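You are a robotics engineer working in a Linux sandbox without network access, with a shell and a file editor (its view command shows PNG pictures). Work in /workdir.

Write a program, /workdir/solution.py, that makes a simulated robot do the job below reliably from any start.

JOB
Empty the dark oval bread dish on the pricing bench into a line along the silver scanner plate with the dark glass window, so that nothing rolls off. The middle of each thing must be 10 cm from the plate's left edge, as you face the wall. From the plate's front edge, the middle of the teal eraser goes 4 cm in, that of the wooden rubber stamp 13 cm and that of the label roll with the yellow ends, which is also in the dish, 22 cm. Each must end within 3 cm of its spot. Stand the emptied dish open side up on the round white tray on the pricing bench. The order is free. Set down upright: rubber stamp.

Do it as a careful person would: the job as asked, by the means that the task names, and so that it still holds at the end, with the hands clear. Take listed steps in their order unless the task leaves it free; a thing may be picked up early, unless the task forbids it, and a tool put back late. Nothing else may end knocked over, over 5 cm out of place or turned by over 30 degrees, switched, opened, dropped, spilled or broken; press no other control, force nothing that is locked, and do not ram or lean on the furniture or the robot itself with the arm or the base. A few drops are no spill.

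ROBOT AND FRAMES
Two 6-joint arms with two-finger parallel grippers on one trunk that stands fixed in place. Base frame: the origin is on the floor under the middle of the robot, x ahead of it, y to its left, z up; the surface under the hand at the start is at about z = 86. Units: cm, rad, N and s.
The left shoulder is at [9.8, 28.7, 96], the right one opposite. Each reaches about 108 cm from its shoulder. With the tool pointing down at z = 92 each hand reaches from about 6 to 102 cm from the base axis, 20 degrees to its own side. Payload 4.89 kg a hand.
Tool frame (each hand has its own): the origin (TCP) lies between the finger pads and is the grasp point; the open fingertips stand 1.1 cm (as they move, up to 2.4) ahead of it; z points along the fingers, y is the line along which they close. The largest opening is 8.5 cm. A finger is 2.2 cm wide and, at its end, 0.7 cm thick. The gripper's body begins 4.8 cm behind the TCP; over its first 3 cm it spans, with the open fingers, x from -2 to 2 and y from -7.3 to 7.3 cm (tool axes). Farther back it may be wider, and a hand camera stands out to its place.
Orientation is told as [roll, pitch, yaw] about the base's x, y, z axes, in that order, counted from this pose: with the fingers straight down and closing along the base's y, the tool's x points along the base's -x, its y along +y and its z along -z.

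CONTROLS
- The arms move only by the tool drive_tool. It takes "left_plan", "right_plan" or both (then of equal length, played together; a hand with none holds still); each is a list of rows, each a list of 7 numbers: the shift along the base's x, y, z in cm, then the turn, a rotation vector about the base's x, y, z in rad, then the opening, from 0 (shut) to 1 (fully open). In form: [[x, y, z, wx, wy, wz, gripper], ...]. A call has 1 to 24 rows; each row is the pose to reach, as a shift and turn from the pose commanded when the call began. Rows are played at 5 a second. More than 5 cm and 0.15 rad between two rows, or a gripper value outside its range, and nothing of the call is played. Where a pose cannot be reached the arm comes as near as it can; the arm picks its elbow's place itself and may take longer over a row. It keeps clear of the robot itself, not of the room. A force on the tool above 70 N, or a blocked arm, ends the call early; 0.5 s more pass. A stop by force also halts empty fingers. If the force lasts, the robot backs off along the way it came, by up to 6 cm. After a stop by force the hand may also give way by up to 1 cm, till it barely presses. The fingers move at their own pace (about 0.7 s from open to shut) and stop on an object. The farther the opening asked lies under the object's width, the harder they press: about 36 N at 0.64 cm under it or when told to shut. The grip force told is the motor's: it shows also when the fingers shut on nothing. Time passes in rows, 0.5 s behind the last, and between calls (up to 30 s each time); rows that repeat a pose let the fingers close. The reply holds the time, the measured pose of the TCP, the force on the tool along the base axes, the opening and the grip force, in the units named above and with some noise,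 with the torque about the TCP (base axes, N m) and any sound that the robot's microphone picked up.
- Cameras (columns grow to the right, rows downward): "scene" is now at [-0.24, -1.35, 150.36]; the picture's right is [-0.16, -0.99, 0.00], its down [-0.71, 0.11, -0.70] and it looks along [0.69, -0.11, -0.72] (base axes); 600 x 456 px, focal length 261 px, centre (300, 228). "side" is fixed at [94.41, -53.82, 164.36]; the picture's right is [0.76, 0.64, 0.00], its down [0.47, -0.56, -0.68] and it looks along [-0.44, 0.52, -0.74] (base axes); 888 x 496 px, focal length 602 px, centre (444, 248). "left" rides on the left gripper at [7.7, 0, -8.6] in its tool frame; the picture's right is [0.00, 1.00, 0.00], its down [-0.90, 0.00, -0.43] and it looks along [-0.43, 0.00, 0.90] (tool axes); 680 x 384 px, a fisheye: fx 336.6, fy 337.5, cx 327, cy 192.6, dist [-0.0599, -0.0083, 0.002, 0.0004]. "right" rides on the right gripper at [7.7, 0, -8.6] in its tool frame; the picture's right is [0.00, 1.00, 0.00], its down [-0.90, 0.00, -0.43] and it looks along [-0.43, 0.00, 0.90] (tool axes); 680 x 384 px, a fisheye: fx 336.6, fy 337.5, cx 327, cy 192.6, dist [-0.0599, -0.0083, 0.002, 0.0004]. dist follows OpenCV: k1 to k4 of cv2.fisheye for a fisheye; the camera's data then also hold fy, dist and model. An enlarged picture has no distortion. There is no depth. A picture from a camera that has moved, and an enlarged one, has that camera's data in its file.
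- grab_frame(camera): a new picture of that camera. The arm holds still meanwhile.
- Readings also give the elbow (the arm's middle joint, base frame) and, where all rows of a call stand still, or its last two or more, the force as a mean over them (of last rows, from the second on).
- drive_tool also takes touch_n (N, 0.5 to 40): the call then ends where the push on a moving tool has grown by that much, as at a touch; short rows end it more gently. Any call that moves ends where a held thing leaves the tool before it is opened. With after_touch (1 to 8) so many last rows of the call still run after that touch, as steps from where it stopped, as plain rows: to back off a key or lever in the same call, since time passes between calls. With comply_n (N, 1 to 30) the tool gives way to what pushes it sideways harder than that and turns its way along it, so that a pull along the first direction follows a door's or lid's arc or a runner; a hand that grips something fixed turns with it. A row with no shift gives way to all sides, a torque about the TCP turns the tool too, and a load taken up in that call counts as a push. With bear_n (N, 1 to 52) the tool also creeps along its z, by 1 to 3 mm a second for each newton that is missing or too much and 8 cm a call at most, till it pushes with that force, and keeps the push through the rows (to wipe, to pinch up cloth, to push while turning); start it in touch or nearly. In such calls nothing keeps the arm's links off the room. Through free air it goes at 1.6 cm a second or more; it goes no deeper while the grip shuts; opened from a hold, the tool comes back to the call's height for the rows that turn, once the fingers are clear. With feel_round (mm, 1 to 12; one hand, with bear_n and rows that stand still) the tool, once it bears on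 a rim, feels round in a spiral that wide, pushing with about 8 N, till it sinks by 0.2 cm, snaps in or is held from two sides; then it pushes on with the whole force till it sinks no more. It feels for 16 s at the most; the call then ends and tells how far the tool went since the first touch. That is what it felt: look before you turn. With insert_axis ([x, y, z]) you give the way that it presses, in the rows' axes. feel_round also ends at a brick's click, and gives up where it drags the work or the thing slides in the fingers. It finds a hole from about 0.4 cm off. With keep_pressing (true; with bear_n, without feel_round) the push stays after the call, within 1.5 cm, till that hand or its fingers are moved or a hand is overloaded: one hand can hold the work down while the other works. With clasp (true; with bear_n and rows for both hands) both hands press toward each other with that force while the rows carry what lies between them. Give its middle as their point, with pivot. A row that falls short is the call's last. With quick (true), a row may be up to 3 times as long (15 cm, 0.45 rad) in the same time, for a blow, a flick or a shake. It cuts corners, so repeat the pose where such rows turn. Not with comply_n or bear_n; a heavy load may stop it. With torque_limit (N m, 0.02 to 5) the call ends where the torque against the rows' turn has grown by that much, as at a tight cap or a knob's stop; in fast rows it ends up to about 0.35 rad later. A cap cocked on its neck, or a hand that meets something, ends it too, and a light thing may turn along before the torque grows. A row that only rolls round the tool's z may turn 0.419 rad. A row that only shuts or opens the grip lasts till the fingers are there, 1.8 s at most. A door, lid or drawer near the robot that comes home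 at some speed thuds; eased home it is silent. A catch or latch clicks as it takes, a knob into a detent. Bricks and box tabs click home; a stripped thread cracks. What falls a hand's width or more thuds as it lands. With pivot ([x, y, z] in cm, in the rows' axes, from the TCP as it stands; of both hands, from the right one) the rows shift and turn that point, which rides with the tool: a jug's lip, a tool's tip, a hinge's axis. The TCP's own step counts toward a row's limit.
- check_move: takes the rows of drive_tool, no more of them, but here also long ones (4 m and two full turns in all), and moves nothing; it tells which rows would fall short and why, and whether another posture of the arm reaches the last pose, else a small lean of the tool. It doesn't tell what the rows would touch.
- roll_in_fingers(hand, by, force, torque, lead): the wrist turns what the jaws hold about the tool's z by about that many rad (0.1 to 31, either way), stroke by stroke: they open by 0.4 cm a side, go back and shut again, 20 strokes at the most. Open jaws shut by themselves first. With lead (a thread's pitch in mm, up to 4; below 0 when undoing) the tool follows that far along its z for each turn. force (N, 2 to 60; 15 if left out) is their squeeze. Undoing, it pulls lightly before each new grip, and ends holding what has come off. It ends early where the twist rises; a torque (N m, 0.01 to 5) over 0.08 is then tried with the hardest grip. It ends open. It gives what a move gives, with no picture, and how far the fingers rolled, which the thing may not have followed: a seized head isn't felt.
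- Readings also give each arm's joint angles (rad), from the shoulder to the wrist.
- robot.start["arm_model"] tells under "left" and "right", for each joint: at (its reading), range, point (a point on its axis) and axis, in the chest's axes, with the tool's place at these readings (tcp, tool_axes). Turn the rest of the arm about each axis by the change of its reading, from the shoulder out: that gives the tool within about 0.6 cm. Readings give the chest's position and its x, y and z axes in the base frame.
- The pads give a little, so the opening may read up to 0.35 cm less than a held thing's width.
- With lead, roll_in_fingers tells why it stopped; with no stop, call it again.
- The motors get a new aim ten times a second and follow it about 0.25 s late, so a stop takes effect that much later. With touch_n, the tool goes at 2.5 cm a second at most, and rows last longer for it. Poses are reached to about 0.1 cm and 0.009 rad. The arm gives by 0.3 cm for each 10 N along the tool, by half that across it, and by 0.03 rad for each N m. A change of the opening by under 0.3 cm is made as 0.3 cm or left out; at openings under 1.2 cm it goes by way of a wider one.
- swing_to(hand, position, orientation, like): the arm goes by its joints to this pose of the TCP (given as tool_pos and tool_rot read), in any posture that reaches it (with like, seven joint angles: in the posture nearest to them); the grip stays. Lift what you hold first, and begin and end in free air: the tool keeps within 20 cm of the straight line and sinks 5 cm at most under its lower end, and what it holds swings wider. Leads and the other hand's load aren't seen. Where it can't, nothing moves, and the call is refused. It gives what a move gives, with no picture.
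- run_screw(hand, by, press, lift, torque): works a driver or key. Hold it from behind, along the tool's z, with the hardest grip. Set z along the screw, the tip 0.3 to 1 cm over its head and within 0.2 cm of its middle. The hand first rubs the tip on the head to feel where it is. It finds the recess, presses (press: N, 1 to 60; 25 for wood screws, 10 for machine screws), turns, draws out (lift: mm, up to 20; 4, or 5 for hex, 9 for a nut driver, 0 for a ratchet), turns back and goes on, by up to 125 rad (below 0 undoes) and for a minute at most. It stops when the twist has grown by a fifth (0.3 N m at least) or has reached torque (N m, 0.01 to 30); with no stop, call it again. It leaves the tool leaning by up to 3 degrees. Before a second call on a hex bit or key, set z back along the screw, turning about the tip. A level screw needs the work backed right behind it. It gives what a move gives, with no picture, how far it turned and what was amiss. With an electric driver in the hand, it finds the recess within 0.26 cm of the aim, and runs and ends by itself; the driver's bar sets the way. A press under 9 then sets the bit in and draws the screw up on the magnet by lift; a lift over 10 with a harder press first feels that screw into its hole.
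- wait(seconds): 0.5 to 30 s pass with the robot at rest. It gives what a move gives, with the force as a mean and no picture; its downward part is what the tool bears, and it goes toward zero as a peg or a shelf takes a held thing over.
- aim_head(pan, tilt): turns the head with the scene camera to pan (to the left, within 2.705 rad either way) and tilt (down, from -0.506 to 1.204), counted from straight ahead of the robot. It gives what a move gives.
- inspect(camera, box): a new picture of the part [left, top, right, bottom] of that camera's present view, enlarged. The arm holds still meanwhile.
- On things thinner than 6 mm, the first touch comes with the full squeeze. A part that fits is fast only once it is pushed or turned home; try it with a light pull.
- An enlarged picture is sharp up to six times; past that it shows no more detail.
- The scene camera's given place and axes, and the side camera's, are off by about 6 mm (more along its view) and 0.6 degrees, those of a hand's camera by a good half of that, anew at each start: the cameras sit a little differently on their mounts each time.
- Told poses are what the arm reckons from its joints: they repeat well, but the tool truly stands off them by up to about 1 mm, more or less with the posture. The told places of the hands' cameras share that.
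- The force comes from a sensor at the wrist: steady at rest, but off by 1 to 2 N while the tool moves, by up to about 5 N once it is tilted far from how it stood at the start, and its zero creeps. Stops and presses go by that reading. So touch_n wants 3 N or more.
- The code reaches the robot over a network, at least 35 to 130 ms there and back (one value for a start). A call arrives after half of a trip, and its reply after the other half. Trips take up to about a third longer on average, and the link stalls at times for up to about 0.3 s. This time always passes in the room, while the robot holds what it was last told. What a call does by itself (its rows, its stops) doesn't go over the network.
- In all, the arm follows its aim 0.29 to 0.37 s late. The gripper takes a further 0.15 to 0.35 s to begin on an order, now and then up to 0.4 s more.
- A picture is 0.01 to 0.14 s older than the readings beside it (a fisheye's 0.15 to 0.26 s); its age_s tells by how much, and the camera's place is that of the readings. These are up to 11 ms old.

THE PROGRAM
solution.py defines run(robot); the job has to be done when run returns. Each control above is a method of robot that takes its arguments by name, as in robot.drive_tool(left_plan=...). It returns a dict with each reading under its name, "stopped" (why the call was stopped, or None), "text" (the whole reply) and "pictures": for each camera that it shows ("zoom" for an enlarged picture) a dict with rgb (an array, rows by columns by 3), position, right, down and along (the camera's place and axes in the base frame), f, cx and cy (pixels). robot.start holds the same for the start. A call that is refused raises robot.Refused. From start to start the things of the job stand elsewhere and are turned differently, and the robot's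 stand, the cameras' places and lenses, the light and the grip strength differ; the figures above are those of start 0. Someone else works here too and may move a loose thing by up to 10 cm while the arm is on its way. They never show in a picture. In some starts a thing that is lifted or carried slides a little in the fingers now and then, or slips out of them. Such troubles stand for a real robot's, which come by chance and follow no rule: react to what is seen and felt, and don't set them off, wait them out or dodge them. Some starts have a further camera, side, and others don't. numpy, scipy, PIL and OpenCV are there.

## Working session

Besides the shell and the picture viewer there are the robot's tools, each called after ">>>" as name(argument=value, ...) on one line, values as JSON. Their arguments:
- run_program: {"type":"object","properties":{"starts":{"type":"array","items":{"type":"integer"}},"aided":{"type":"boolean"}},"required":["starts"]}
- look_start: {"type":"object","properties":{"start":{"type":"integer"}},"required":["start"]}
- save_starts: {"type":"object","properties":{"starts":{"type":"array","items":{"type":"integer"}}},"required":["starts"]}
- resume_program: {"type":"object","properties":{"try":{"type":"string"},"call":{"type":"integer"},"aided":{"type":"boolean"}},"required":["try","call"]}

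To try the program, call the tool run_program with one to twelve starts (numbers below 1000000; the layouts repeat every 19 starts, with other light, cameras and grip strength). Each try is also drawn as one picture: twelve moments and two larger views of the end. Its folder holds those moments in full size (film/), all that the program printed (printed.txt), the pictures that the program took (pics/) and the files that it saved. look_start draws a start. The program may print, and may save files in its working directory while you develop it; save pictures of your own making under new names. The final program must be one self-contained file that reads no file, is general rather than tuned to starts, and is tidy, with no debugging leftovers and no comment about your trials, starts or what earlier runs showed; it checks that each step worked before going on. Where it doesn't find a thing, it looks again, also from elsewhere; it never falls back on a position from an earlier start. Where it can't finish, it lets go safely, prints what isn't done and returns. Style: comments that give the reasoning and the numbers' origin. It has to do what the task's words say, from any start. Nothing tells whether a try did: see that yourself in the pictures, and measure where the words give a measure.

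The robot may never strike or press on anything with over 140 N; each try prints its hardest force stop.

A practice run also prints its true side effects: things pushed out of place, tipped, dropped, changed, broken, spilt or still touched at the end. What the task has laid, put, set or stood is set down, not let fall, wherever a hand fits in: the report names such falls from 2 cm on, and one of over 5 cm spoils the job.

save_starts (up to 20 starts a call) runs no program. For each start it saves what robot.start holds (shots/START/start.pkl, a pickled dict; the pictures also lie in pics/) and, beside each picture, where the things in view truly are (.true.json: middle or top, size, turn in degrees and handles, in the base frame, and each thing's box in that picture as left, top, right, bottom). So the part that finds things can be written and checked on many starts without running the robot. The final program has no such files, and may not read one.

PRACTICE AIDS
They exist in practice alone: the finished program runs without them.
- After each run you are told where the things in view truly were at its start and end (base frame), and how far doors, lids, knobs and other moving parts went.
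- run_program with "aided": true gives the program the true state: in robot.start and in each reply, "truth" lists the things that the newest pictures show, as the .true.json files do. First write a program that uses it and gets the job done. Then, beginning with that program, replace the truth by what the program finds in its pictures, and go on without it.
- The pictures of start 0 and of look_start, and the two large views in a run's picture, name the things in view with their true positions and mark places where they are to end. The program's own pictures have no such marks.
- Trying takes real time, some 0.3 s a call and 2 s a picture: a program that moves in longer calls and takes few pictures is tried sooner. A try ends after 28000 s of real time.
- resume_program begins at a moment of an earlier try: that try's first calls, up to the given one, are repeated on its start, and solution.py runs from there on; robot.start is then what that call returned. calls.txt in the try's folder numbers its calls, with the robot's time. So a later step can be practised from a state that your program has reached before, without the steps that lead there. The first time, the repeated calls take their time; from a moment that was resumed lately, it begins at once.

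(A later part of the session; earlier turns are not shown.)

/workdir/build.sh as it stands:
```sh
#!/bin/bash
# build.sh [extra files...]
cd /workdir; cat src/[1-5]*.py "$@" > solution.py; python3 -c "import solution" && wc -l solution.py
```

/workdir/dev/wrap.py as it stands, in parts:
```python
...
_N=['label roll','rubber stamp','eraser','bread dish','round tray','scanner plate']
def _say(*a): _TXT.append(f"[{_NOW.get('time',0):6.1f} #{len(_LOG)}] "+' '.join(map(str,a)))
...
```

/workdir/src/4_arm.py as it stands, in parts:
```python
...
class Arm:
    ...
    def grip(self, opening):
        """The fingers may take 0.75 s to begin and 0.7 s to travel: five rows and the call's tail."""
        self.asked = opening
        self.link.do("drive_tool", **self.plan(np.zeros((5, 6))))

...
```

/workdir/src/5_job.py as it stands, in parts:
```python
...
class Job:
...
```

>>> run_program(starts=[2,14,3,13,15,16,17,18], aided=true)

```text
start 2: the program ran to its end; ended at 277 s after 145 calls; force stops 0; side effects: none; picture: runs/010_start2/film.png
truly, at the start (base frame, cm): label roll middle [44.0, 12.0, 90.1], turned -89.0 degrees; scanner plate top [76.0, 20.0, 86.2], turned -90.0 degrees; rubber stamp middle [40.8, 20.0, 90.5], turned -98.0 degrees; eraser middle [44.3, 17.3, 87.0], turned -94.0 degrees; bread dish middle [44.0, 17.0, 89.4], turned -90.0 degrees; round tray middle [42.9, -29.4, 87.6], turned -15.0 degrees; woven tray middle [78.0, 52.5, 89.1], turned -88.0 degrees; promotion sticker middle [64.2, -29.5, 86.1], turned -94.0 degrees
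truly, at the end (base frame, cm): label roll middle [84.1, 20.0, 89.2], turned -95.0 degrees; scanner plate top [76.0, 20.0, 86.2], turned -90.0 degrees; rubber stamp middle [74.9, 20.0, 90.1], turned -90.0 degrees; eraser middle [66.0, 20.0, 86.8], turned -90.0 degrees; bread dish middle [42.7, -29.4, 89.7], turned -91.0 degrees; round tray middle [42.9, -29.4, 87.6], turned -15.0 degrees; promotion sticker middle [63.7, -36.5, 86.1], turned -94.0 degrees; backing card middle [64.0, -33.0, 86.0], turned -94.0 degrees; promotion sticker middle [64.2, -29.5, 86.1], turned -94.0 degrees
truly, parts that move: barcode scanner trigger turns from 0 (shut) to 12 (open) degrees: -0 at the start, -0 to -0 on the way, -0 at the end; price checker switch turns from -12 (shut) to 12 (open) degrees: 12 at the start, 12 to 12 on the way, 12 at the end; clear key slides from 0 (shut) to 3 (open) mm: -0 at the start, -0 to -0 on the way, -0 at the end; print key slides from 0 (shut) to 3 (open) mm: -0 at the start, -0 to -0 on the way, -0 at the end; printer lid turns from 0 (shut) to 95 (open) degrees: -0 at the start, -0 to -0 on the way, -0 at the end; left stock cupboard door turns from 0 (shut) to 108 (open) degrees: 0 at the start, 0 to 0 on the way, 0 at the end; right stock cupboard door turns from 0 (shut) to 108 (open) degrees: 0 at the start, 0 to 0 on the way, 0 at the end
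The rubber stamp slipped; looking for it.
Done: all four things were seen in their places.

start 14: the program ran to its end; ended at 255 s after 130 calls; force stops 0; side effects: none; picture: runs/010_start14/film.png
truly, at the start (base frame, cm): label roll middle [49.0, 12.1, 90.1], turned -88.0 degrees; scanner plate top [81.0, 20.0, 86.2], turned -90.0 degrees; rubber stamp middle [46.9, 19.7, 90.3], turned -99.0 degrees; eraser middle [49.4, 17.7, 87.0], turned -97.0 degrees; bread dish middle [49.0, 17.0, 89.4], turned -90.0 degrees; round tray middle [46.6, -24.9, 87.6], turned 101.0 degrees
truly, at the end (base frame, cm): label roll middle [89.1, 20.1, 89.2], turned -91.0 degrees; scanner plate top [81.0, 20.0, 86.2], turned -90.0 degrees; rubber stamp middle [80.1, 20.1, 90.1], turned -86.0 degrees; eraser middle [71.0, 20.1, 86.8], turned -90.0 degrees; bread dish middle [46.5, -24.8, 89.7], turned -89.0 degrees; round tray middle [46.6, -24.9, 87.6], turned 101.0 degrees; promotion sticker middle [68.7, -36.5, 86.1], turned -94.0 degrees; backing card middle [69.0, -33.0, 86.0], turned -94.0 degrees
truly, parts that move: barcode scanner trigger turns from 0 (shut) to 12 (open) degrees: -0 at the start, -0 to -0 on the way, -0 at the end; price checker switch turns from -12 (shut) to 12 (open) degrees: 12 at the start, 12 to 12 on the way, 12 at the end; clear key slides from 0 (shut) to 3 (open) mm: -0 at the start, -0 to -0 on the way, -0 at the end; print key slides from 0 (shut) to 3 (open) mm: -0 at the start, -0 to -0 on the way, -0 at the end; printer lid turns from 0 (shut) to 95 (open) degrees: -0 at the start, -0 to -0 on the way, -0 at the end; left stock cupboard door turns from 0 (shut) to 108 (open) degrees: 0 at the start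, 0 to 0 on the way, 0 at the end; right stock cupboard door turns from 0 (shut) to 108 (open) degrees: 0 at the start, 0 to 0 on the way, 0 at the end
Done: all four things were seen in their places.

start 3: the program ran to its end; ended at 244 s after 130 calls; force stops 0; side effects: none; picture: runs/010_start3/film.png
truly, at the start (base frame, cm): label roll middle [49.0, 7.0, 90.1], turned -89.0 degrees; scanner plate top [81.0, 15.0, 86.2], turned -90.0 degrees; rubber stamp middle [45.8, 15.1, 90.5], turned -98.0 degrees; eraser middle [49.3, 12.3, 87.0], turned -94.0 degrees; bread dish middle [49.0, 12.0, 89.4], turned -90.0 degrees; round tray middle [48.1, -35.1, 87.6], turned 118.0 degrees; promotion sticker middle [69.2, -34.5, 86.1], turned -94.0 degrees; backing card middle [69.0, -38.0, 86.0], turned -94.0 degrees; promotion sticker middle [68.8, -41.5, 86.1], turned -94.0 degrees
truly, at the end (base frame, cm): label roll middle [89.1, 15.0, 89.2], turned -90.0 degrees; scanner plate top [81.0, 15.0, 86.2], turned -90.0 degrees; rubber stamp middle [79.9, 15.1, 90.1], turned -86.0 degrees; eraser middle [70.9, 15.0, 86.8], turned -90.0 degrees; bread dish middle [48.0, -35.1, 89.7], turned -90.0 degrees; round tray middle [48.1, -35.1, 87.6], turned 118.0 degrees; promotion sticker middle [68.8, -41.5, 86.1], turned -94.0 degrees; backing card middle [69.0, -38.0, 86.0], turned -94.0 degrees; promotion sticker middle [69.2, -34.5, 86.1], turned -94.0 degrees
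truly, parts that move: barcode scanner trigger turns from 0 (shut) to 12 (open) degrees: -0 at the start, -0 to -0 on the way, -0 at the end; price checker switch turns from -12 (shut) to 12 (open) degrees: 12 at the start, 12 to 12 on the way, 12 at the end; clear key slides from 0 (shut) to 3 (open) mm: -0 at the start, -0 to -0 on the way, -0 at the end; print key slides from 0 (shut) to 3 (open) mm: -0 at the start, -0 to -0 on the way, -0 at the end; printer lid turns from 0 (shut) to 95 (open) degrees: -0 at the start, -0 to -0 on the way, -0 at the end; left stock cupboard door turns from 0 (shut) to 108 (open) degrees: 0 at the start, 0 to 0 on the way, 0 at the end
Done: all four things were seen in their places.

start 13: the program ran to its end; ended at 257 s after 129 calls; force stops 0; side effects: none; picture: runs/010_start13/film.png
truly, at the start (base frame, cm): label roll middle [49.0, 12.1, 90.1], turned -88.0 degrees; scanner plate top [81.0, 20.0, 86.2], turned -90.0 degrees; rubber stamp middle [46.9, 19.7, 90.3], turned -99.0 degrees; eraser middle [49.4, 17.7, 87.0], turned -97.0 degrees; bread dish middle [49.0, 17.0, 89.4], turned -90.0 degrees; round tray middle [48.7, -31.4, 87.6], turned 157.0 degrees; promotion sticker middle [69.2, -29.5, 86.1], turned -94.0 degrees; backing card middle [69.0, -33.0, 86.0], turned -94.0 degrees; promotion sticker middle [68.8, -36.5, 86.1], turned -94.0 degrees; woven tray middle [83.0, 52.5, 89.1], turned -87.0 degrees
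truly, at the end (base frame, cm): label roll middle [89.0, 20.0, 89.2], turned -90.0 degrees; scanner plate top [81.0, 20.0, 86.2], turned -90.0 degrees; rubber stamp middle [80.0, 19.9, 90.1], turned -90.0 degrees; eraser middle [71.0, 20.0, 86.8], turned -89.0 degrees; bread dish middle [48.6, -31.3, 89.7], turned -90.0 degrees; round tray middle [48.7, -31.4, 87.6], turned 157.0 degrees; promotion sticker middle [68.8, -36.5, 86.1], turned -94.0 degrees; backing card middle [69.0, -33.0, 86.0], turned -94.0 degrees
truly, parts that move: barcode scanner trigger turns from 0 (shut) to 12 (open) degrees: -0 at the start, -0 to -0 on the way, -0 at the end; clear key slides from 0 (shut) to 3 (open) mm: -0 at the start, -0 to -0 on the way, -0 at the end; print key slides from 0 (shut) to 3 (open) mm: -0 at the start, -0 to -0 on the way, -0 at the end; printer lid turns from 0 (shut) to 95 (open) degrees: -0 at the start, -0 to -0 on the way, -0 at the end; price checker switch turns from -12 (shut) to 12 (open) degrees: 12 at the start, 12 to 12 on the way, 12 at the end; left stock cupboard door turns from 0 (shut) to 108 (open) degrees: 0 at the start, 0 to 0 on the way, 0 at the end
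Done: all four things were seen in their places.

start 15: the program ran to its end; ended at 247 s after 129 calls; force stops 0; side effects: none; picture: runs/010_start15/film.png
truly, at the start (base frame, cm): label roll middle [49.0, 12.1, 90.1], turned -88.0 degrees; scanner plate top [81.0, 20.0, 86.2], turned -90.0 degrees; rubber stamp middle [46.9, 19.7, 90.3], turned -99.0 degrees; eraser middle [49.4, 17.7, 87.0], turned -97.0 degrees; bread dish middle [49.0, 17.0, 89.4], turned -90.0 degrees; round tray middle [51.5, -33.1, 87.6], turned -2.0 degrees; promotion sticker middle [69.2, -29.5, 86.1], turned -94.0 degrees; backing card middle [69.0, -33.0, 86.0], turned -94.0 degrees
truly, at the end (base frame, cm): label roll middle [89.1, 20.0, 89.2], turned -101.0 degrees; scanner plate top [81.0, 20.0, 86.2], turned -90.0 degrees; rubber stamp middle [80.0, 20.2, 90.1], turned -84.0 degrees; eraser middle [70.9, 20.1, 86.8], turned -90.0 degrees; bread dish middle [51.3, -33.1, 89.7], turned -90.0 degrees; round tray middle [51.5, -33.1, 87.6], turned -2.0 degrees; promotion sticker middle [68.8, -36.5, 86.1], turned -94.0 degrees; backing card middle [69.0, -33.0, 86.0], turned -94.0 degrees
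truly, parts that move: barcode scanner trigger turns from 0 (shut) to 12 (open) degrees: -0 at the start, -0 to -0 on the way, -0 at the end; price checker switch turns from -12 (shut) to 12 (open) degrees: 12 at the start, 12 to 12 on the way, 12 at the end; clear key slides from 0 (shut) to 3 (open) mm: -0 at the start, -0 to -0 on the way, -0 at the end; print key slides from 0 (shut) to 3 (open) mm: -0 at the start, -0 to -0 on the way, -0 at the end; printer lid turns from 0 (shut) to 95 (open) degrees: -0 at the start, -0 to -0 on the way, -0 at the end; left stock cupboard door turns from 0 (shut) to 108 (open) degrees: 0 at the start, 0 to 0 on the way, 0 at the end; cleaning cabinet drawer slides from 0 (shut) to 655 (open) mm: 0 at the start, 0 to 0 on the way, 0 at the end
Done: all four things were seen in their places.

start 16: the program ran to its end; ended at 236 s after 125 calls; force stops 0; side effects: none; picture: runs/010_start16/film.png
truly, at the start (base frame, cm): label roll middle [54.0, 12.1, 90.1], turned -88.0 degrees; scanner plate top [86.0, 20.0, 86.2], turned -90.0 degrees; rubber stamp middle [51.9, 19.7, 90.3], turned -99.0 degrees; eraser middle [54.4, 17.7, 87.0], turned -97.0 degrees; bread dish middle [54.0, 17.0, 89.4], turned -90.0 degrees; round tray middle [52.5, -17.9, 87.6], turned 23.0 degrees; woven tray middle [88.0, 52.5, 89.1], turned -87.0 degrees
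truly, at the end (base frame, cm): label roll middle [94.1, 19.9, 89.2], turned -92.0 degrees; scanner plate top [86.0, 20.0, 86.2], turned -90.0 degrees; rubber stamp middle [85.0, 20.1, 90.1], turned -90.0 degrees; eraser middle [76.1, 20.0, 86.8], turned -90.0 degrees; bread dish middle [52.4, -18.0, 89.7], turned -91.0 degrees; round tray middle [52.5, -17.9, 87.6], turned 23.0 degrees
truly, parts that move: barcode scanner trigger turns from 0 (shut) to 12 (open) degrees: -0 at the start, -0 to -0 on the way, -0 at the end; clear key slides from 0 (shut) to 3 (open) mm: -0 at the start, -0 to -0 on the way, -0 at the end; print key slides from 0 (shut) to 3 (open) mm: -0 at the start, -0 to -0 on the way, -0 at the end; price checker switch turns from -12 (shut) to 12 (open) degrees: 12 at the start, 12 to 12 on the way, 12 at the end; printer lid turns from 0 (shut) to 95 (open) degrees: -0 at the start, -0 to -0 on the way, -0 at the end; left stock cupboard door turns from 0 (shut) to 108 (open) degrees: 0 at the start, 0 to 0 on the way, 0 at the end; right stock cupboard door turns from 0 (shut) to 108 (open) degrees: 0 at the start, 0 to 0 on the way, 0 at the end
Done: all four things were seen in their places.

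start 17: the program ran to its end; ended at 255 s after 129 calls; force stops 0; side effects: none; picture: runs/010_start17/film.png
truly, at the start (base frame, cm): label roll middle [49.0, 12.1, 90.1], turned -88.0 degrees; scanner plate top [81.0, 20.0, 86.2], turned -90.0 degrees; rubber stamp middle [46.9, 19.7, 90.3], turned -99.0 degrees; eraser middle [49.4, 17.7, 87.0], turned -97.0 degrees; bread dish middle [49.0, 17.0, 89.4], turned -90.0 degrees; round tray middle [45.8, -22.9, 87.6], turned -175.0 degrees; woven tray middle [83.0, 52.5, 89.1], turned -88.0 degrees
truly, at the end (base frame, cm): label roll middle [89.1, 20.0, 89.2], turned -92.0 degrees; scanner plate top [81.0, 20.0, 86.2], turned -90.0 degrees; rubber stamp middle [80.1, 19.9, 90.1], turned -90.0 degrees; eraser middle [71.1, 19.9, 86.8], turned -90.0 degrees; bread dish middle [45.7, -22.9, 89.7], turned -90.0 degrees; round tray middle [45.8, -22.9, 87.6], turned -175.0 degrees; promotion sticker middle [68.7, -36.5, 86.1], turned -94.0 degrees; backing card middle [69.0, -33.0, 86.0], turned -94.0 degrees
truly, parts that move: barcode scanner trigger turns from 0 (shut) to 12 (open) degrees: -0 at the start, -0 to -0 on the way, -0 at the end; price checker switch turns from -12 (shut) to 12 (open) degrees: 12 at the start, 12 to 12 on the way, 12 at the end; clear key slides from 0 (shut) to 3 (open) mm: -0 at the start, -0 to -0 on the way, -0 at the end; print key slides from 0 (shut) to 3 (open) mm: -0 at the start, -0 to -0 on the way, -0 at the end; printer lid turns from 0 (shut) to 95 (open) degrees: -0 at the start, -0 to -0 on the way, -0 at the end; left stock cupboard door turns from 0 (shut) to 108 (open) degrees: 0 at the start, 0 to 0 on the way, 0 at the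 end; right stock cupboard door turns from 0 (shut) to 108 (open) degrees: 0 at the start, 0 to 0 on the way, 0 at the end
Done: all four things were seen in their places.

start 18: the program ran to its end; ended at 259 s after 129 calls; force stops 0; side effects: none; picture: runs/010_start18/film.png
truly, at the start (base frame, cm): label roll middle [49.0, 12.1, 90.1], turned -88.0 degrees; scanner plate top [81.0, 20.0, 86.2], turned -90.0 degrees; rubber stamp middle [46.9, 19.7, 90.3], turned -99.0 degrees; eraser middle [49.4, 17.7, 87.0], turned -97.0 degrees; bread dish middle [49.0, 17.0, 89.4], turned -90.0 degrees; round tray middle [48.6, -18.9, 87.6], turned -7.0 degrees; promotion sticker middle [69.2, -29.5, 86.1], turned -94.0 degrees; backing card middle [69.0, -33.0, 86.0], turned -94.0 degrees; promotion sticker middle [68.8, -36.5, 86.1], turned -94.0 degrees
truly, at the end (base frame, cm): label roll middle [89.0, 20.1, 89.2], turned -101.0 degrees; scanner plate top [81.0, 20.0, 86.2], turned -90.0 degrees; rubber stamp middle [80.0, 20.0, 90.1], turned -90.0 degrees; eraser middle [71.0, 20.0, 86.8], turned -90.0 degrees; bread dish middle [48.5, -19.0, 89.7], turned -90.0 degrees; round tray middle [48.6, -18.9, 87.6], turned -7.0 degrees; promotion sticker middle [68.8, -36.5, 86.1], turned -94.0 degrees; backing card middle [69.0, -33.0, 86.0], turned -94.0 degrees
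truly, parts that move: barcode scanner trigger turns from 0 (shut) to 12 (open) degrees: -0 at the start, -0 to -0 on the way, -0 at the end; price checker switch turns from -12 (shut) to 12 (open) degrees: 12 at the start, 12 to 12 on the way, 12 at the end; clear key slides from 0 (shut) to 3 (open) mm: -0 at the start, -0 to -0 on the way, -0 at the end; print key slides from 0 (shut) to 3 (open) mm: -0 at the start, -0 to -0 on the way, -0 at the end; printer lid turns from 0 (shut) to 95 (open) degrees: -0 at the start, -0 to -0 on the way, -0 at the end; left stock cupboard door turns from 0 (shut) to 108 (open) degrees: 0 at the start, 0 to 0 on the way, 0 at the end; right stock cupboard door turns from 0 (shut) to 108 (open) degrees: 0 at the start, 0 to 0 on the way, 0 at the end
Done: all four things were seen in their places.
```

```bash
cd /workdir; python3 dev/an.py 10 | cut -c1-190;  grep -E '#(4[7-9]|5[0-6])\]' runs/010_start2/log.txt | sed 's/the force on the tool changed.*now li//' | cut -c1-240
```

```text
== 010_start2
   #51  drive left None stopped in row 13 (left hand): the held thing left the tool; the commanded pose is now the measured one [75.02, 20.08, 96.16] F [-0.4, -0.1, 0.2] w 0.0
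   #51  grasp_as_seen rubber stamp False w 0.0 rot [-0.002, 0.007, 0.005] (0.0s)
   #51  set_down False [75. 20.07 93.15] yaw 90 tilt 0 ERR [ 1.7 -0.53 3.05] (true yaw -115.0 tilt 0) (0.2s)
   #51  PRINT The rubber stamp slipped; looking for it.
   #126  grasp_as_seen bread dish NEW [ 42.96 -29.3 91.86] yaw 91 tilt 2 ERR [0.16 0.02 0.06] (true yaw -90.0 tilt 2) w 0.36 rot [0.459, 0.003, -1.562] (0.1s)
== 010_start3
   #110  grasp_as_seen bread dish NEW [ 48.01 -35.34 91.63] yaw 89 tilt 3 ERR [ 0.09 -0.11 0.13] (true yaw -90.0 tilt 3) w 0.32 rot [0.459, -0.005, -1.574] (0.1s)
== 010_start13
== 010_start14
   #110  grasp_as_seen bread dish NEW [ 46.64 -25.04 91.66] yaw 89 tilt 3 ERR [ 0.21 -0.03 0.15] (true yaw -90.0 tilt 3) w 0.33 rot [0.459, 0.002, -1.575] (0.1s)
== 010_start15
   #52  grasp_as_seen rubber stamp same [79.97 19.97 93.05] yaw 90 tilt 0 ERR [-0.03 -0.23 -0.15] (true yaw -84.0 tilt 7) w 3.08 rot [0.007, 0.0, -0.007] (0.1s)
   #53  set_down True [80.03 19.95 90.24] yaw 90 tilt 0 ERR [ 0.03 -0.25 -0.16] (true yaw -84.0 tilt 6) (0.2s)
== 010_start16
== 010_start17
== 010_start18
[  89.4 #47]     drive left 5.0  [39.77, 20.19, 93.53] F [0.2, 0.6, 0.7] w 5.04 
[  91.8 #48] take left rubber stamp True w 3.12 gf 33.7 F [0.0, 0.5, 0.8] rot [-0.005, -0.339, -0.125] (0.1s)
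[  93.9 #49]       TRUE rubber stamp [40.8, 20.0, 90.5] -> [40.9, 20.0, 99.6] -98.0 19
[  93.9 #50]   track rubber stamp [40.75 20.04 99.75] yaw 83 tilt 20 ERR [-0.15  0.04  0.15] (true yaw -98.0 tilt 19) shift [-0.01  0.01 -0.02]
[  93.9 #50] grasp_as_seen rubber stamp same [40.76 20.03 99.77] yaw 83 tilt 19 ERR [-0.14  0.03  0.17] (true yaw -98.0 tilt 19) w 3.12 rot [-0.005, -0.339, -0.125] (0.1s)
[  97.0 #51]       TRUE rubber stamp [40.9, 20.0, 99.6] -> [73.3, 20.6, 90.1] -115.0 0
[  97.0 #51]     drive left None stopped in row 13 (left hand): the held thing left the tool; the commanded pose is now the measured one [75.02, 20.08, 96.16] F [-0.4, -0.1, 0.2] w 0.0 
[  97.0 #51] grasp_as_seen rubber stamp False w 0.0 rot [-0.002, 0.007, 0.005] (0.0s)
[  97.0 #51] set_down False [75.   20.07 93.15] yaw 90 tilt 0 ERR [ 1.7  -0.53  3.05] (true yaw -115.0 tilt 0) (0.2s)
[  97.0 #51] PRINT The rubber stamp slipped; looking for it.
```

```bash
cd /workdir && cat > dev/drop.py <<'EOF'

# ---- test only: let each thing fall once, at a random point of its carry
_rng=np.random.default_rng(int(_tm.time()*1000)%100000)
_DROP={n:1 for n in _N[:4]}
_oc=Job.carry
def _carry(s,arm,thing,*a,**k):
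    if _DROP.get(thing.name,0)<=0: return _oc(s,arm,thing,*a,**k)
    _DROP[thing.name]-=1; od=s.link.do
    def do(c,**kw):
        del s.link.do
        key=arm.name+'_plan'; rows=kw[key]; r=int(_rng.integers(0,len(rows)-3)); rows=rows[:r+3]+[rows[r+2]]*2
        rows=[x[:6]+[1.0 if i>=r else x[6]] for i,x in enumerate(rows)]
        od(c,**{key:rows[:24]}); arm.grip(0.0); _say('PRINT injected drop',thing.name,r,len(kw[key])); return 'the held thing left the tool'
    s.link.do=do
    return _oc(s,arm,thing,*a,**k)
Job.carry=_carry
EOF
./build.sh dev/wrap.py dev/drop.py
```

```text
1522 solution.py
```

>>> run_program(starts=[4,5,6,7,8], aided=true)

```text
start 4: the program ran to its end; ended at 457 s after 238 calls; force stops 0; side effects: none; picture: runs/011_start4/film.png
truly, at the start (base frame, cm): label roll middle [49.0, 17.1, 90.1], turned -88.0 degrees; scanner plate top [81.0, 25.0, 86.2], turned -90.0 degrees; rubber stamp middle [46.9, 24.7, 90.3], turned -99.0 degrees; eraser middle [49.4, 22.7, 87.0], turned -97.0 degrees; bread dish middle [49.0, 22.0, 89.4], turned -90.0 degrees; round tray middle [47.5, -12.9, 87.6], turned 151.0 degrees; promotion sticker middle [69.2, -24.5, 86.1], turned -94.0 degrees; backing card middle [69.0, -28.0, 86.0], turned -94.0 degrees
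truly, at the end (base frame, cm): label roll middle [89.0, 25.0, 89.2], turned -97.0 degrees; scanner plate top [81.0, 25.0, 86.2], turned -90.0 degrees; rubber stamp middle [80.1, 25.0, 90.1], turned -90.0 degrees; eraser middle [71.0, 25.1, 86.8], turned -90.0 degrees; bread dish middle [47.3, -13.0, 89.7], turned -90.0 degrees; round tray middle [47.5, -12.9, 87.6], turned 151.0 degrees; promotion sticker middle [68.7, -31.5, 86.1], turned -94.0 degrees
truly, parts that move: barcode scanner trigger turns from 0 (shut) to 12 (open) degrees: -0 at the start, -0 to -0 on the way, -0 at the end; price checker switch turns from -12 (shut) to 12 (open) degrees: 12 at the start, 12 to 12 on the way, 12 at the end; clear key slides from 0 (shut) to 3 (open) mm: -0 at the start, -0 to -0 on the way, -0 at the end; print key slides from 0 (shut) to 3 (open) mm: -0 at the start, -0 to -0 on the way, -0 at the end; printer lid turns from 0 (shut) to 95 (open) degrees: -0 at the start, -0 to -0 on the way, -0 at the end; left stock cupboard door turns from 0 (shut) to 108 (open) degrees: 0 at the start, 0 to 0 on the way, 0 at the end; right stock cupboard door turns from 0 (shut) to 108 (open) degrees: 0 at the start, 0 to 0 on the way, 0 at the end
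The label roll slipped; looking for it.
The rubber stamp slipped; looking for it.
The eraser slipped; looking for it.
The bread dish slipped; looking for it.
The bread dish slipped; looking for it.
Done: all four things were seen in their places.

start 5: the program ran to its end; ended at 1114 s after 567 calls; force stops 0; side effects: stamp tipped; eraser tipped; stamp was dropped, not set down; eraser was dropped, not set down; picture: runs/011_start5/film.png
truly, at the start (base frame, cm): label roll middle [49.0, 17.1, 90.1], turned -88.0 degrees; scanner plate top [81.0, 25.0, 86.2], turned -90.0 degrees; rubber stamp middle [46.9, 24.7, 90.3], turned -99.0 degrees; eraser middle [49.4, 22.7, 87.0], turned -97.0 degrees; bread dish middle [49.0, 22.0, 89.4], turned -90.0 degrees; round tray middle [48.4, -12.2, 87.6], turned -113.0 degrees; woven tray middle [83.0, 57.5, 89.1], turned -88.0 degrees; promotion sticker middle [69.2, -24.5, 86.1], turned -94.0 degrees; backing card middle [69.0, -28.0, 86.0], turned -94.0 degrees
truly, at the end (base frame, cm): label roll middle [89.0, 25.0, 89.2], turned -73.0 degrees; scanner plate top [81.0, 25.0, 86.2], turned -90.0 degrees; rubber stamp middle [43.6, 26.7, 88.0], turned -51.0 degrees; eraser middle [46.2, 25.3, 87.5], turned -122.0 degrees; bread dish middle [41.3, 24.4, 89.4], turned -140.0 degrees; round tray middle [48.4, -12.2, 87.6], turned -113.0 degrees; promotion sticker middle [68.7, -31.5, 86.1], turned -94.0 degrees
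truly, parts that move: barcode scanner trigger turns from 0 (shut) to 12 (open) degrees: -0 at the start, -0 to -0 on the way, -0 at the end; price checker switch turns from -12 (shut) to 12 (open) degrees: 12 at the start, 12 to 12 on the way, 12 at the end; clear key slides from 0 (shut) to 3 (open) mm: -0 at the start, -0 to -0 on the way, -0 at the end; print key slides from 0 (shut) to 3 (open) mm: -0 at the start, -0 to -0 on the way, -0 at the end; printer lid turns from 0 (shut) to 95 (open) degrees: -0 at the start, -0 to -0 on the way, -0 at the end; left stock cupboard door turns from 0 (shut) to 108 (open) degrees: 0 at the start, 0 to 0 on the way, 0 at the end
e.
The eraser was not where it had been seen, or was not caught; looking again.
The eraser was not where it had been seen, or was not caught; looking again.
The eraser was not where it had been seen, or was not caught; looking again.
The eraser was not where it had been seen, or was not caught; looking again.
The eraser was not where it had been seen, or was not caught; looking again.
The eraser was not where it had been seen, or was not caught; looking again.
The eraser was not where it had been seen, or was not caught; looking again.
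Left for now: the eraser would not stay on its place.
The rubber stamp was not where it had been seen, or was not caught; looking again.
The rubber stamp was not where it had been seen, or was not caught; looking again.
The rubber stamp was not where it had been seen, or was not caught; looking again.
The rubber stamp was not where it had been seen, or was not caught; looking again.
The rubber stamp was not where it had been seen, or was not caught; looking again.
The rubber stamp was not where it had been seen, or was not caught; looking again.
The rubber stamp was not where it had been seen, or was not caught; looking again.
Left for now: the rubber stamp would not stay on its place.
The eraser was not where it had been seen, or was not caught; looking again.
The eraser was not where it had been seen, or was not caught; looking again.
The eraser was not where it had been seen, or was not caught; looking again.
The eraser was not where it had been seen, or was not caught; looking again.
The eraser slipped; looking for it.
The eraser was not where it had been seen, or was not caught; looking again.
The eraser was not where it had been seen, or was not caught; looking again.
Left for now: the eraser would not stay on its place.
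Left for now: no way to grasp the rubber stamp and stand it on its place.
The eraser was not where it had been seen, or was not caught; looking again.
The eraser was not where it had been seen, or was not caught; looking again.
The eraser was not where it had been seen, or was not caught; looking again.
The eraser was not where it had been seen, or was not caught; looking again.
The eraser was not where it had been seen, or was not caught; looking again.
The eraser was not where it had been seen, or was not caught; looking again.
The eraser was not where it had been seen, or was not caught; looking again.
Left for now: the eraser would not stay on its place.
Not done: rubber stamp, eraser, bread dish.

start 6: the program ran to its end; ended at 414 s after 212 calls; force stops 0; side effects: none; picture: runs/011_start6/film.png
truly, at the start (base frame, cm): label roll middle [49.0, 7.1, 90.1], turned -88.0 degrees; scanner plate top [81.0, 15.0, 86.2], turned -90.0 degrees; rubber stamp middle [46.9, 14.7, 90.3], turned -99.0 degrees; eraser middle [49.4, 12.7, 87.0], turned -97.0 degrees; bread dish middle [49.0, 12.0, 89.4], turned -90.0 degrees; round tray middle [47.4, -36.4, 87.6], turned -85.0 degrees
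truly, at the end (base frame, cm): label roll middle [89.1, 14.9, 89.2], turned -130.0 degrees; scanner plate top [81.0, 15.0, 86.2], turned -90.0 degrees; rubber stamp middle [80.0, 15.0, 90.1], turned -90.0 degrees; eraser middle [71.0, 15.1, 86.8], turned -90.0 degrees; bread dish middle [47.1, -36.7, 89.7], turned -89.0 degrees; round tray middle [47.4, -36.8, 87.6], turned -85.0 degrees; promotion sticker middle [68.8, -41.5, 86.1], turned -94.0 degrees; backing card middle [69.0, -38.0, 86.0], turned -94.0 degrees; promotion sticker middle [69.2, -34.5, 86.1], turned -94.0 degrees
truly, parts that move: barcode scanner trigger turns from 0 (shut) to 12 (open) degrees: -0 at the start, -0 to -0 on the way, -0 at the end; price checker switch turns from -12 (shut) to 12 (open) degrees: 12 at the start, 12 to 12 on the way, 12 at the end; clear key slides from 0 (shut) to 3 (open) mm: -0 at the start, -0 to -0 on the way, -0 at the end; print key slides from 0 (shut) to 3 (open) mm: -0 at the start, -0 to -0 on the way, -0 at the end; printer lid turns from 0 (shut) to 95 (open) degrees: -0 at the start, -0 to -0 on the way, -0 at the end; left stock cupboard door turns from 0 (shut) to 108 (open) degrees: 0 at the start, 0 to 0 on the way, 0 at the end
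The label roll slipped; looking for it.
The rubber stamp slipped; looking for it.
The eraser slipped; looking for it.
The bread dish slipped; looking for it.
Done: all four things were seen in their places.

start 7: the program ran to its end; ended at 462 s after 241 calls; force stops 0; side effects: eraser tipped; picture: runs/011_start7/film.png
truly, at the start (base frame, cm): label roll middle [54.0, 7.0, 90.1], turned -89.0 degrees; scanner plate top [86.0, 15.0, 86.2], turned -90.0 degrees; rubber stamp middle [50.8, 15.0, 90.5], turned -98.0 degrees; eraser middle [54.3, 12.3, 87.0], turned -94.0 degrees; bread dish middle [54.0, 12.0, 89.4], turned -90.0 degrees; round tray middle [53.1, -34.9, 87.6], turned -153.0 degrees; promotion sticker middle [74.2, -34.5, 86.1], turned -94.0 degrees; backing card middle [74.0, -38.0, 86.0], turned -94.0 degrees; promotion sticker middle [73.7, -41.5, 86.1], turned -94.0 degrees
truly, at the end (base frame, cm): label roll middle [94.1, 15.0, 89.2], turned -86.0 degrees; scanner plate top [86.0, 15.0, 86.2], turned -90.0 degrees; rubber stamp middle [85.1, 15.0, 90.1], turned -90.0 degrees; eraser middle [76.1, 15.0, 87.3], turned 165.0 degrees; bread dish middle [53.0, -34.8, 89.7], turned -90.0 degrees; round tray middle [53.1, -34.9, 87.6], turned -153.0 degrees
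truly, parts that move: barcode scanner trigger turns from 0 (shut) to 12 (open) degrees: -0 at the start, -0 to -0 on the way, -0 at the end; price checker switch turns from -12 (shut) to 12 (open) degrees: 12 at the start, 12 to 12 on the way, 12 at the end; clear key slides from 0 (shut) to 3 (open) mm: -0 at the start, -0 to -0 on the way, -0 at the end; print key slides from 0 (shut) to 3 (open) mm: -0 at the start, -0 to -0 on the way, -0 at the end; printer lid turns from 0 (shut) to 95 (open) degrees: -0 at the start, -0 to -0 on the way, -0 at the end; left stock cupboard door turns from 0 (shut) to 108 (open) degrees: 0 at the start, 0 to 0 on the way, 0 at the end; right stock cupboard door turns from 0 (shut) to 108 (open) degrees: 0 at the start, 0 to 0 on the way, 0 at the end
The label roll slipped; looking for it.
The rubber stamp slipped; looking for it.
The eraser slipped; looking for it.
The eraser was not where it had been seen, or was not caught; looking again.
The eraser was not where it had been seen, or was not caught; looking again.
The bread dish slipped; looking for it.
Done: all four things were seen in their places.

start 8: the program ran to its end; ended at 419 s after 216 calls; force stops 0; side effects: none; picture: runs/011_start8/film.png
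truly, at the start (base frame, cm): label roll middle [44.0, 7.0, 90.1], turned -89.0 degrees; scanner plate top [76.0, 15.0, 86.2], turned -90.0 degrees; rubber stamp middle [40.8, 15.1, 90.5], turned -98.0 degrees; eraser middle [44.3, 12.3, 87.0], turned -94.0 degrees; bread dish middle [44.0, 12.0, 89.4], turned -90.0 degrees; round tray middle [43.2, -29.9, 87.6], turned 151.0 degrees; promotion sticker middle [64.2, -34.5, 86.1], turned -94.0 degrees; woven tray middle [78.0, 47.5, 89.1], turned -87.0 degrees
truly, at the end (base frame, cm): label roll middle [84.0, 15.0, 89.2], turned -94.0 degrees; scanner plate top [76.0, 15.0, 86.2], turned -90.0 degrees; rubber stamp middle [79.0, 19.2, 87.8], turned -75.0 degrees; eraser middle [66.0, 15.0, 86.8], turned -90.0 degrees; bread dish middle [43.2, -30.0, 89.7], turned -90.0 degrees; round tray middle [43.2, -29.9, 87.6], turned 151.0 degrees; promotion sticker middle [63.8, -41.5, 86.1], turned -94.0 degrees; backing card middle [64.0, -38.0, 86.0], turned -94.0 degrees; promotion sticker middle [64.2, -34.5, 86.1], turned -94.0 degrees
truly, parts that move: barcode scanner trigger turns from 0 (shut) to 12 (open) degrees: -0 at the start, -0 to -0 on the way, -0 at the end; price checker switch turns from -12 (shut) to 12 (open) degrees: 12 at the start, 12 to 12 on the way, 12 at the end; clear key slides from 0 (shut) to 3 (open) mm: -0 at the start, -0 to -0 on the way, -0 at the end; print key slides from 0 (shut) to 3 (open) mm: -0 at the start, -0 to -0 on the way, -0 at the end; printer lid turns from 0 (shut) to 95 (open) degrees: -0 at the start, -0 to -0 on the way, -0 at the end; left stock cupboard door turns from 0 (shut) to 108 (open) degrees: 0 at the start, 0 to 0 on the way, 0 at the end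; right stock cupboard door turns from 0 (shut) to 108 (open) degrees: 0 at the start, 0 to 0 on the way, 0 at the end
The label roll slipped; looking for it.
The rubber stamp slipped; looking for it.
Left for now: no way to grasp the rubber stamp and stand it on its place.
The eraser slipped; looking for it.
The bread dish slipped; looking for it.
Left for now: no way to grasp the rubber stamp and stand it on its place.
Left for now: no way to grasp the rubber stamp and stand it on its place.
Not done: rubber stamp.
```

```bash
cd /workdir; grep -h -B3 "injected" runs/011_*/log.txt | grep TRUE | sed 's/  */ /g' | cut -c1-120; python3 dev/an.py 11_5 | grep -v "PRINT The\|grasp_as_seen.*False\|set_down False" | cut -c1-170 | head -42; python3 dev/an.py 11_7 11_4 | grep -v "PRINT The\|grasp_as_seen.*False\|set_down False" | cut -c1-170
```

```text
[ 57.3 #26] TRUE label roll [49.0, 17.1, 99.1] -> [72.6, 21.9, 89.2] -91.0 0
[ 146.3 #74] TRUE rubber stamp [46.9, 24.7, 99.4] -> [47.2, 24.4, 90.3] -95.0 0
[ 146.3 #74] TRUE eraser [49.4, 22.8, 87.0] -> [49.9, 22.6, 87.0] -101.0 0
[ 238.6 #121] TRUE eraser [49.8, 22.5, 95.9] -> [68.6, 24.4, 86.8] -81.0 0
[ 362.9 #189] TRUE bread dish [47.7, 21.9, 91.4] -> [45.8, 10.3, 89.4] -91.0 0
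[ 55.5 #26] TRUE label roll [49.0, 17.1, 99.2] -> [63.4, 18.1, 89.0] -74.0 0
[ 136.4 #68] TRUE rubber stamp [46.9, 24.7, 99.4] -> [49.2, 26.7, 88.0] -15.0 89
[ 136.4 #68] TRUE eraser [49.4, 22.7, 87.0] -> [46.9, 19.7, 87.0] -79.0 0
[ 786.0 #408] TRUE rubber stamp [46.4, 27.2, 88.0] -> [46.2, 27.5, 88.0] -82.0 89
[ 786.0 #408] TRUE eraser [39.3, 26.1, 96.1] -> [47.5, 24.6, 88.6] -153.0 118
[ 52.3 #26] TRUE label roll [49.0, 7.1, 99.2] -> [48.5, 7.5, 90.0] -95.0 12
[ 52.3 #26] TRUE rubber stamp [46.9, 14.7, 90.3] -> [51.0, 16.3, 89.9] -102.0 51
[ 52.3 #26] TRUE eraser [49.4, 12.7, 87.0] -> [50.8, 13.1, 87.0] -102.0 0
[ 145.2 #73] TRUE rubber stamp [51.0, 16.3, 99.1] -> [79.4, 16.1, 90.1] -106.0 0
[ 220.4 #115] TRUE eraser [50.8, 13.0, 96.1] -> [70.8, 15.3, 86.8] -84.0 0
[ 316.4 #165] TRUE bread dish [49.0, 11.9, 95.5] -> [47.7, -15.9, 90.8] -88.0 12
[ 54.8 #26] TRUE label roll [54.0, 7.0, 99.3] -> [72.3, 11.2, 89.2] -86.0 0
[ 140.7 #74] TRUE rubber stamp [50.8, 15.1, 99.7] -> [54.0, 15.1, 91.5] -98.0 0
[ 226.4 #121] TRUE eraser [54.3, 12.3, 96.2] -> [64.2, 13.5, 87.1] -109.0 90
[ 367.1 #196] TRUE bread dish [52.7, 12.1, 95.6] -> [53.9, -1.4, 89.4] -96.0 0
[ 52.4 #26] TRUE label roll [43.9, 7.0, 99.2] -> [76.5, 14.0, 89.2] -91.0 0
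[ 128.4 #68] TRUE rubber stamp [40.8, 15.0, 99.6] -> [79.0, 19.2, 87.8] -75.0 89
[ 176.4 #93] TRUE eraser [44.3, 12.1, 96.2] -> [61.7, 14.4, 86.7] -91.0 8
[ 272.0 #143] TRUE bread dish [43.7, 12.0, 95.4] -> [44.0, -5.6, 89.4] -51.0 0
== 011_start5
   #26  drive left None [68.49, 20.63, 98.65] F [-0.7, -0.7, -0.3] w 8.51 ['heard: thud']
   #27  PRINT injected drop label roll 3 14
   #68  TRUE eraser [49.4, 22.7, 87.0] -> [46.9, 19.7, 87.0] -79.0 0
   #69  PRINT injected drop rubber stamp 2 12
   #82  best_grasp left rubber stamp cost 5.95 own 1.23 open 5.0 rpy [-0.02 0.91 1.29] at [0. 1. 3.57] (0.2s)
   #86  TRUE rubber stamp [49.2, 26.7, 88.0] -> [49.6, 27.1, 88.0] -14.0 90
   #86  TRUE eraser [46.9, 19.7, 87.0] -> [47.4, 20.0, 87.2] -78.0 1
   #86  TRUE bread dish [49.2, 22.0, 89.4] -> [49.7, 22.4, 89.5] -89.0 1
   #86  drive left 5.0 stopped in row 4 (left hand):  [50.03, 30.07, 92.04] F [0.5, 2.4, 2.4] w 5.04
   #87  take left rubber stamp False w 5.04 gf 0.1 F [0.4, 3.0, 1.3] rot [-0.017, 0.916, 1.295] (0.2s)
   #94  best_grasp left rubber stamp cost 6.35 own 1.38 open 5.0 rpy [-0.01 0.61 1.32] at [0. 1.35 3.21] (0.2s)
   #98  drive left 5.0 stopped in row 4 (left hand):  [50.37, 30.29, 91.89] F [0.2, 1.7, 1.5] w 5.04
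   #99  take left rubber stamp False w 5.04 gf 0.2 F [0.8, 1.8, 0.7] rot [-0.012, 0.605, 1.319] (0.1s)
   #106  best_grasp left rubber stamp cost 6.09 own 0.98 open 5.0 rpy [ 0.01 -0.6 -1.82] at [0. 1.02 2.98] (0.2s)
   #110  drive left 5.0 stopped in row 4 (left hand):  [50.35, 30.13, 91.55] F [0.6, 2.0, 1.1] w 5.04
   #111  take left rubber stamp False w 5.04 gf 0.0 F [0.5, 1.6, 0.8] rot [0.005, -0.602, -1.822] (0.1s)
   #118  best_grasp left rubber stamp cost 6.94 own 1.23 open 5.0 rpy [-0.03 0.91 1.3 ] at [0. 1. 3.57] (0.1s)
   #122  TRUE eraser [47.6, 20.4, 87.0] -> [47.9, 20.9, 87.1] -79.0 1
   #122  TRUE bread dish [49.9, 22.7, 89.4] -> [50.2, 23.2, 89.5] -90.0 1
   #122  drive left 5.0 stopped in row 4 (left hand):  [50.58, 30.87, 92.05] F [-0.7, 2.2, 3.3] w 5.04
   #123  take left rubber stamp False w 5.04 gf 0.1 F [0.3, 3.4, 1.0] rot [-0.028, 0.913, 1.302] (0.1s)
   #130  best_grasp left rubber stamp cost 7.22 own 1.30 open 5.0 rpy [ 0. -0.75 -1.83] at [0. 1.19 3.4 ] (0.1s)
   #134  TRUE eraser [47.9, 21.0, 87.0] -> [48.1, 21.4, 87.0] -79.0 0
   #134  TRUE bread dish [50.2, 23.2, 89.4] -> [50.4, 23.6, 89.4] -90.0 0
   #134  drive left 5.0 stopped in row 4 (left hand):  [51.06, 31.34, 91.86] F [0.1, 1.7, 2.0] w 5.04
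   #135  take left rubber stamp False w 5.04 gf 0.2 F [-0.1, 2.8, 1.1] rot [-0.004, -0.756, -1.82] (0.1s)
   #142  best_grasp left rubber stamp cost 7.32 own 1.38 open 5.0 rpy [-0.01 0.61 1.3 ] at [0. 1.35 3.21] (0.1s)
   #146  drive left 5.0 stopped in row 4 (left hand):  [51.18, 31.55, 91.9] F [0.2, 1.5, 0.7] w 5.0
   #147  take left rubber stamp False w 5.04 gf 0.1 F [0.3, 2.7, 0.8] rot [-0.011, 0.613, 1.304] (0.1s)
   #153  PRINT Left for now: the rubber stamp would not stay on its place.
   #161  best_grasp left eraser cost 3.75 own 0.00 open 3.8 rpy [-0. 0. -1.38] at [-0. -0. 2.02] (0.1s)
   #165  TRUE eraser [48.1, 21.6, 87.0] -> [46.7, 21.4, 87.0] -86.0 0
   #165  TRUE bread dish [50.5, 23.8, 89.4] -> [49.3, 23.4, 89.4] -97.0 0
   #165  drive left 5.0 stopped in row 5 (left hand):  [48.15, 21.52, 90.4] F [-0.1, -0.1, -0.1] w 3.84
   #166  take left eraser False w 3.84 gf 0.1 F [0.0, 0.6, -0.4] rot [-0.007, -0.005, -1.391] (0.1s)
   #173  best_grasp left eraser cost 3.79 own 0.00 open 3.8 rpy [-0. 0. 1.65] at [-0. -0. 2.02] (0.1s)
   #177  TRUE rubber stamp [49.9, 28.2, 88.0] -> [49.3, 27.9, 88.1] -26.0 88
   #177  TRUE bread dish [49.3, 23.4, 89.4] -> [48.3, 23.2, 89.5] -101.0 2
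   #177  drive left 5.0 stopped in row 6 (left hand):  [46.76, 21.32, 89.8] F [0.2, 0.1, 2.3] w 3.76
   #178  take left eraser False w 3.76 gf 0.1 F [-0.5, -0.1, 0.0] rot [0.0, -0.002, 1.653] (0.1s)
   #185  best_grasp left eraser cost 4.38 own 0.70 open 3.8 rpy [-0. 0.35 -1.58] at [-0.83 -0. 2.25] (0.1s)
== 011_start7
   #27  PRINT injected drop label roll 5 14
   #48  track label roll None
   #75  PRINT injected drop rubber stamp 1 13
   #121  drive left None [69.35, 14.15, 95.33] F [0.2, -0.4, -0.2] w 8.52 ['heard: thud']
   #122  PRINT injected drop eraser 2 10
   #134  TRUE eraser [64.2, 13.5, 87.1] -> [61.5, 9.2, 87.1] -109.0 91
   #134  drive left 5.0 stopped in row 5 (left hand):  [64.57, 13.3, 89.36] F [-0.4, 0.5, 1.1] w 7.84
   #135  take left eraser False w 7.84 gf 0.1 F [-0.6, 0.1, -1.0] rot [0.003, 0.195, -0.328] (0.1s)
   #141  eraser [62.23 11.25 87.1 ] yaw -109 tilt 90 ERR [0.73 2.05 0. ] (true yaw -109.0 tilt 90) (1.4s)
   #142  best_grasp left eraser cost 3.63 own 0.00 open 2.8 rpy [-0. -0. -1.9] at [ 0. -1.55 0. ] (0.1s)
   #146  track eraser [62.29 11.3 87.1 ] yaw -110 tilt 90 ERR [0.79 2.1 0. ] (true yaw -109.0 tilt 90) shift [0.06 0.04 0. ]
   #147  TRUE bread dish [54.0, 12.0, 89.4] -> [52.9, 12.1, 89.4] -87.0 0
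   #147  drive left 5.0 stopped in row 3 (left hand):  [62.3, 11.24, 94.99] F [0.9, -0.1, -0.7] w 2.84
   #148  take left eraser False w 2.84 gf 0.1 F [0.3, -0.7, -1.0] rot [0.0, 0.0, -1.901] (0.1s)
   #155  best_grasp left eraser cost 3.13 own 1.60 open 7.8 rpy [-0. 0.5 -0.33] at [-0. 1.24 0.88] (0.1s)
   #197  PRINT injected drop bread dish 3 15
== 011_start4
   #27  PRINT injected drop label roll 6 14
   #48  track label roll None
   #50  track label roll None
   #74  TRUE eraser [49.4, 22.8, 87.0] -> [49.9, 22.6, 87.0] -101.0 0
   #75  PRINT injected drop rubber stamp 0 12
   #122  PRINT injected drop eraser 6 10
   #167  drive left None stopped in row 6 (left hand): the held thing left the tool; the commanded pose is now the measured one [42.63, 21.89, 98.0] F [0.7, 1.6, -0.3] w 
   #188  outline bread dish 0.30 [47.5 19.98 93.2 ] yaw 86 tilt 13 ERR [-0.35 -1.18 5.12] (true yaw -89.0 tilt 14)
   #188  grasp_as_seen bread dish same [47.51 21.77 92.09] yaw 91 tilt 0 ERR [-0.17 -0.14 4.09] (true yaw -89.0 tilt 14) w 0.31 rot [0.457, 0.002, -1.55] (0.1s)
   #190  PRINT injected drop bread dish 6 12
   #197  measure_outline False left 3 bread dish [ 47.5 -11.52 92.56] yaw 90 tilt 0 ERR [ 1.68 -21.8 6.56] (true yaw -91.0 tilt 0) mount [ 0.01 -0.12 -0.36] share 0.18/20
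   #199  bread dish [45.42 9.8 86. ] yaw 88 tilt 0 ERR [-0.38 -0.5 0. ] (true yaw -91.0 tilt 0) (0.8s)
```

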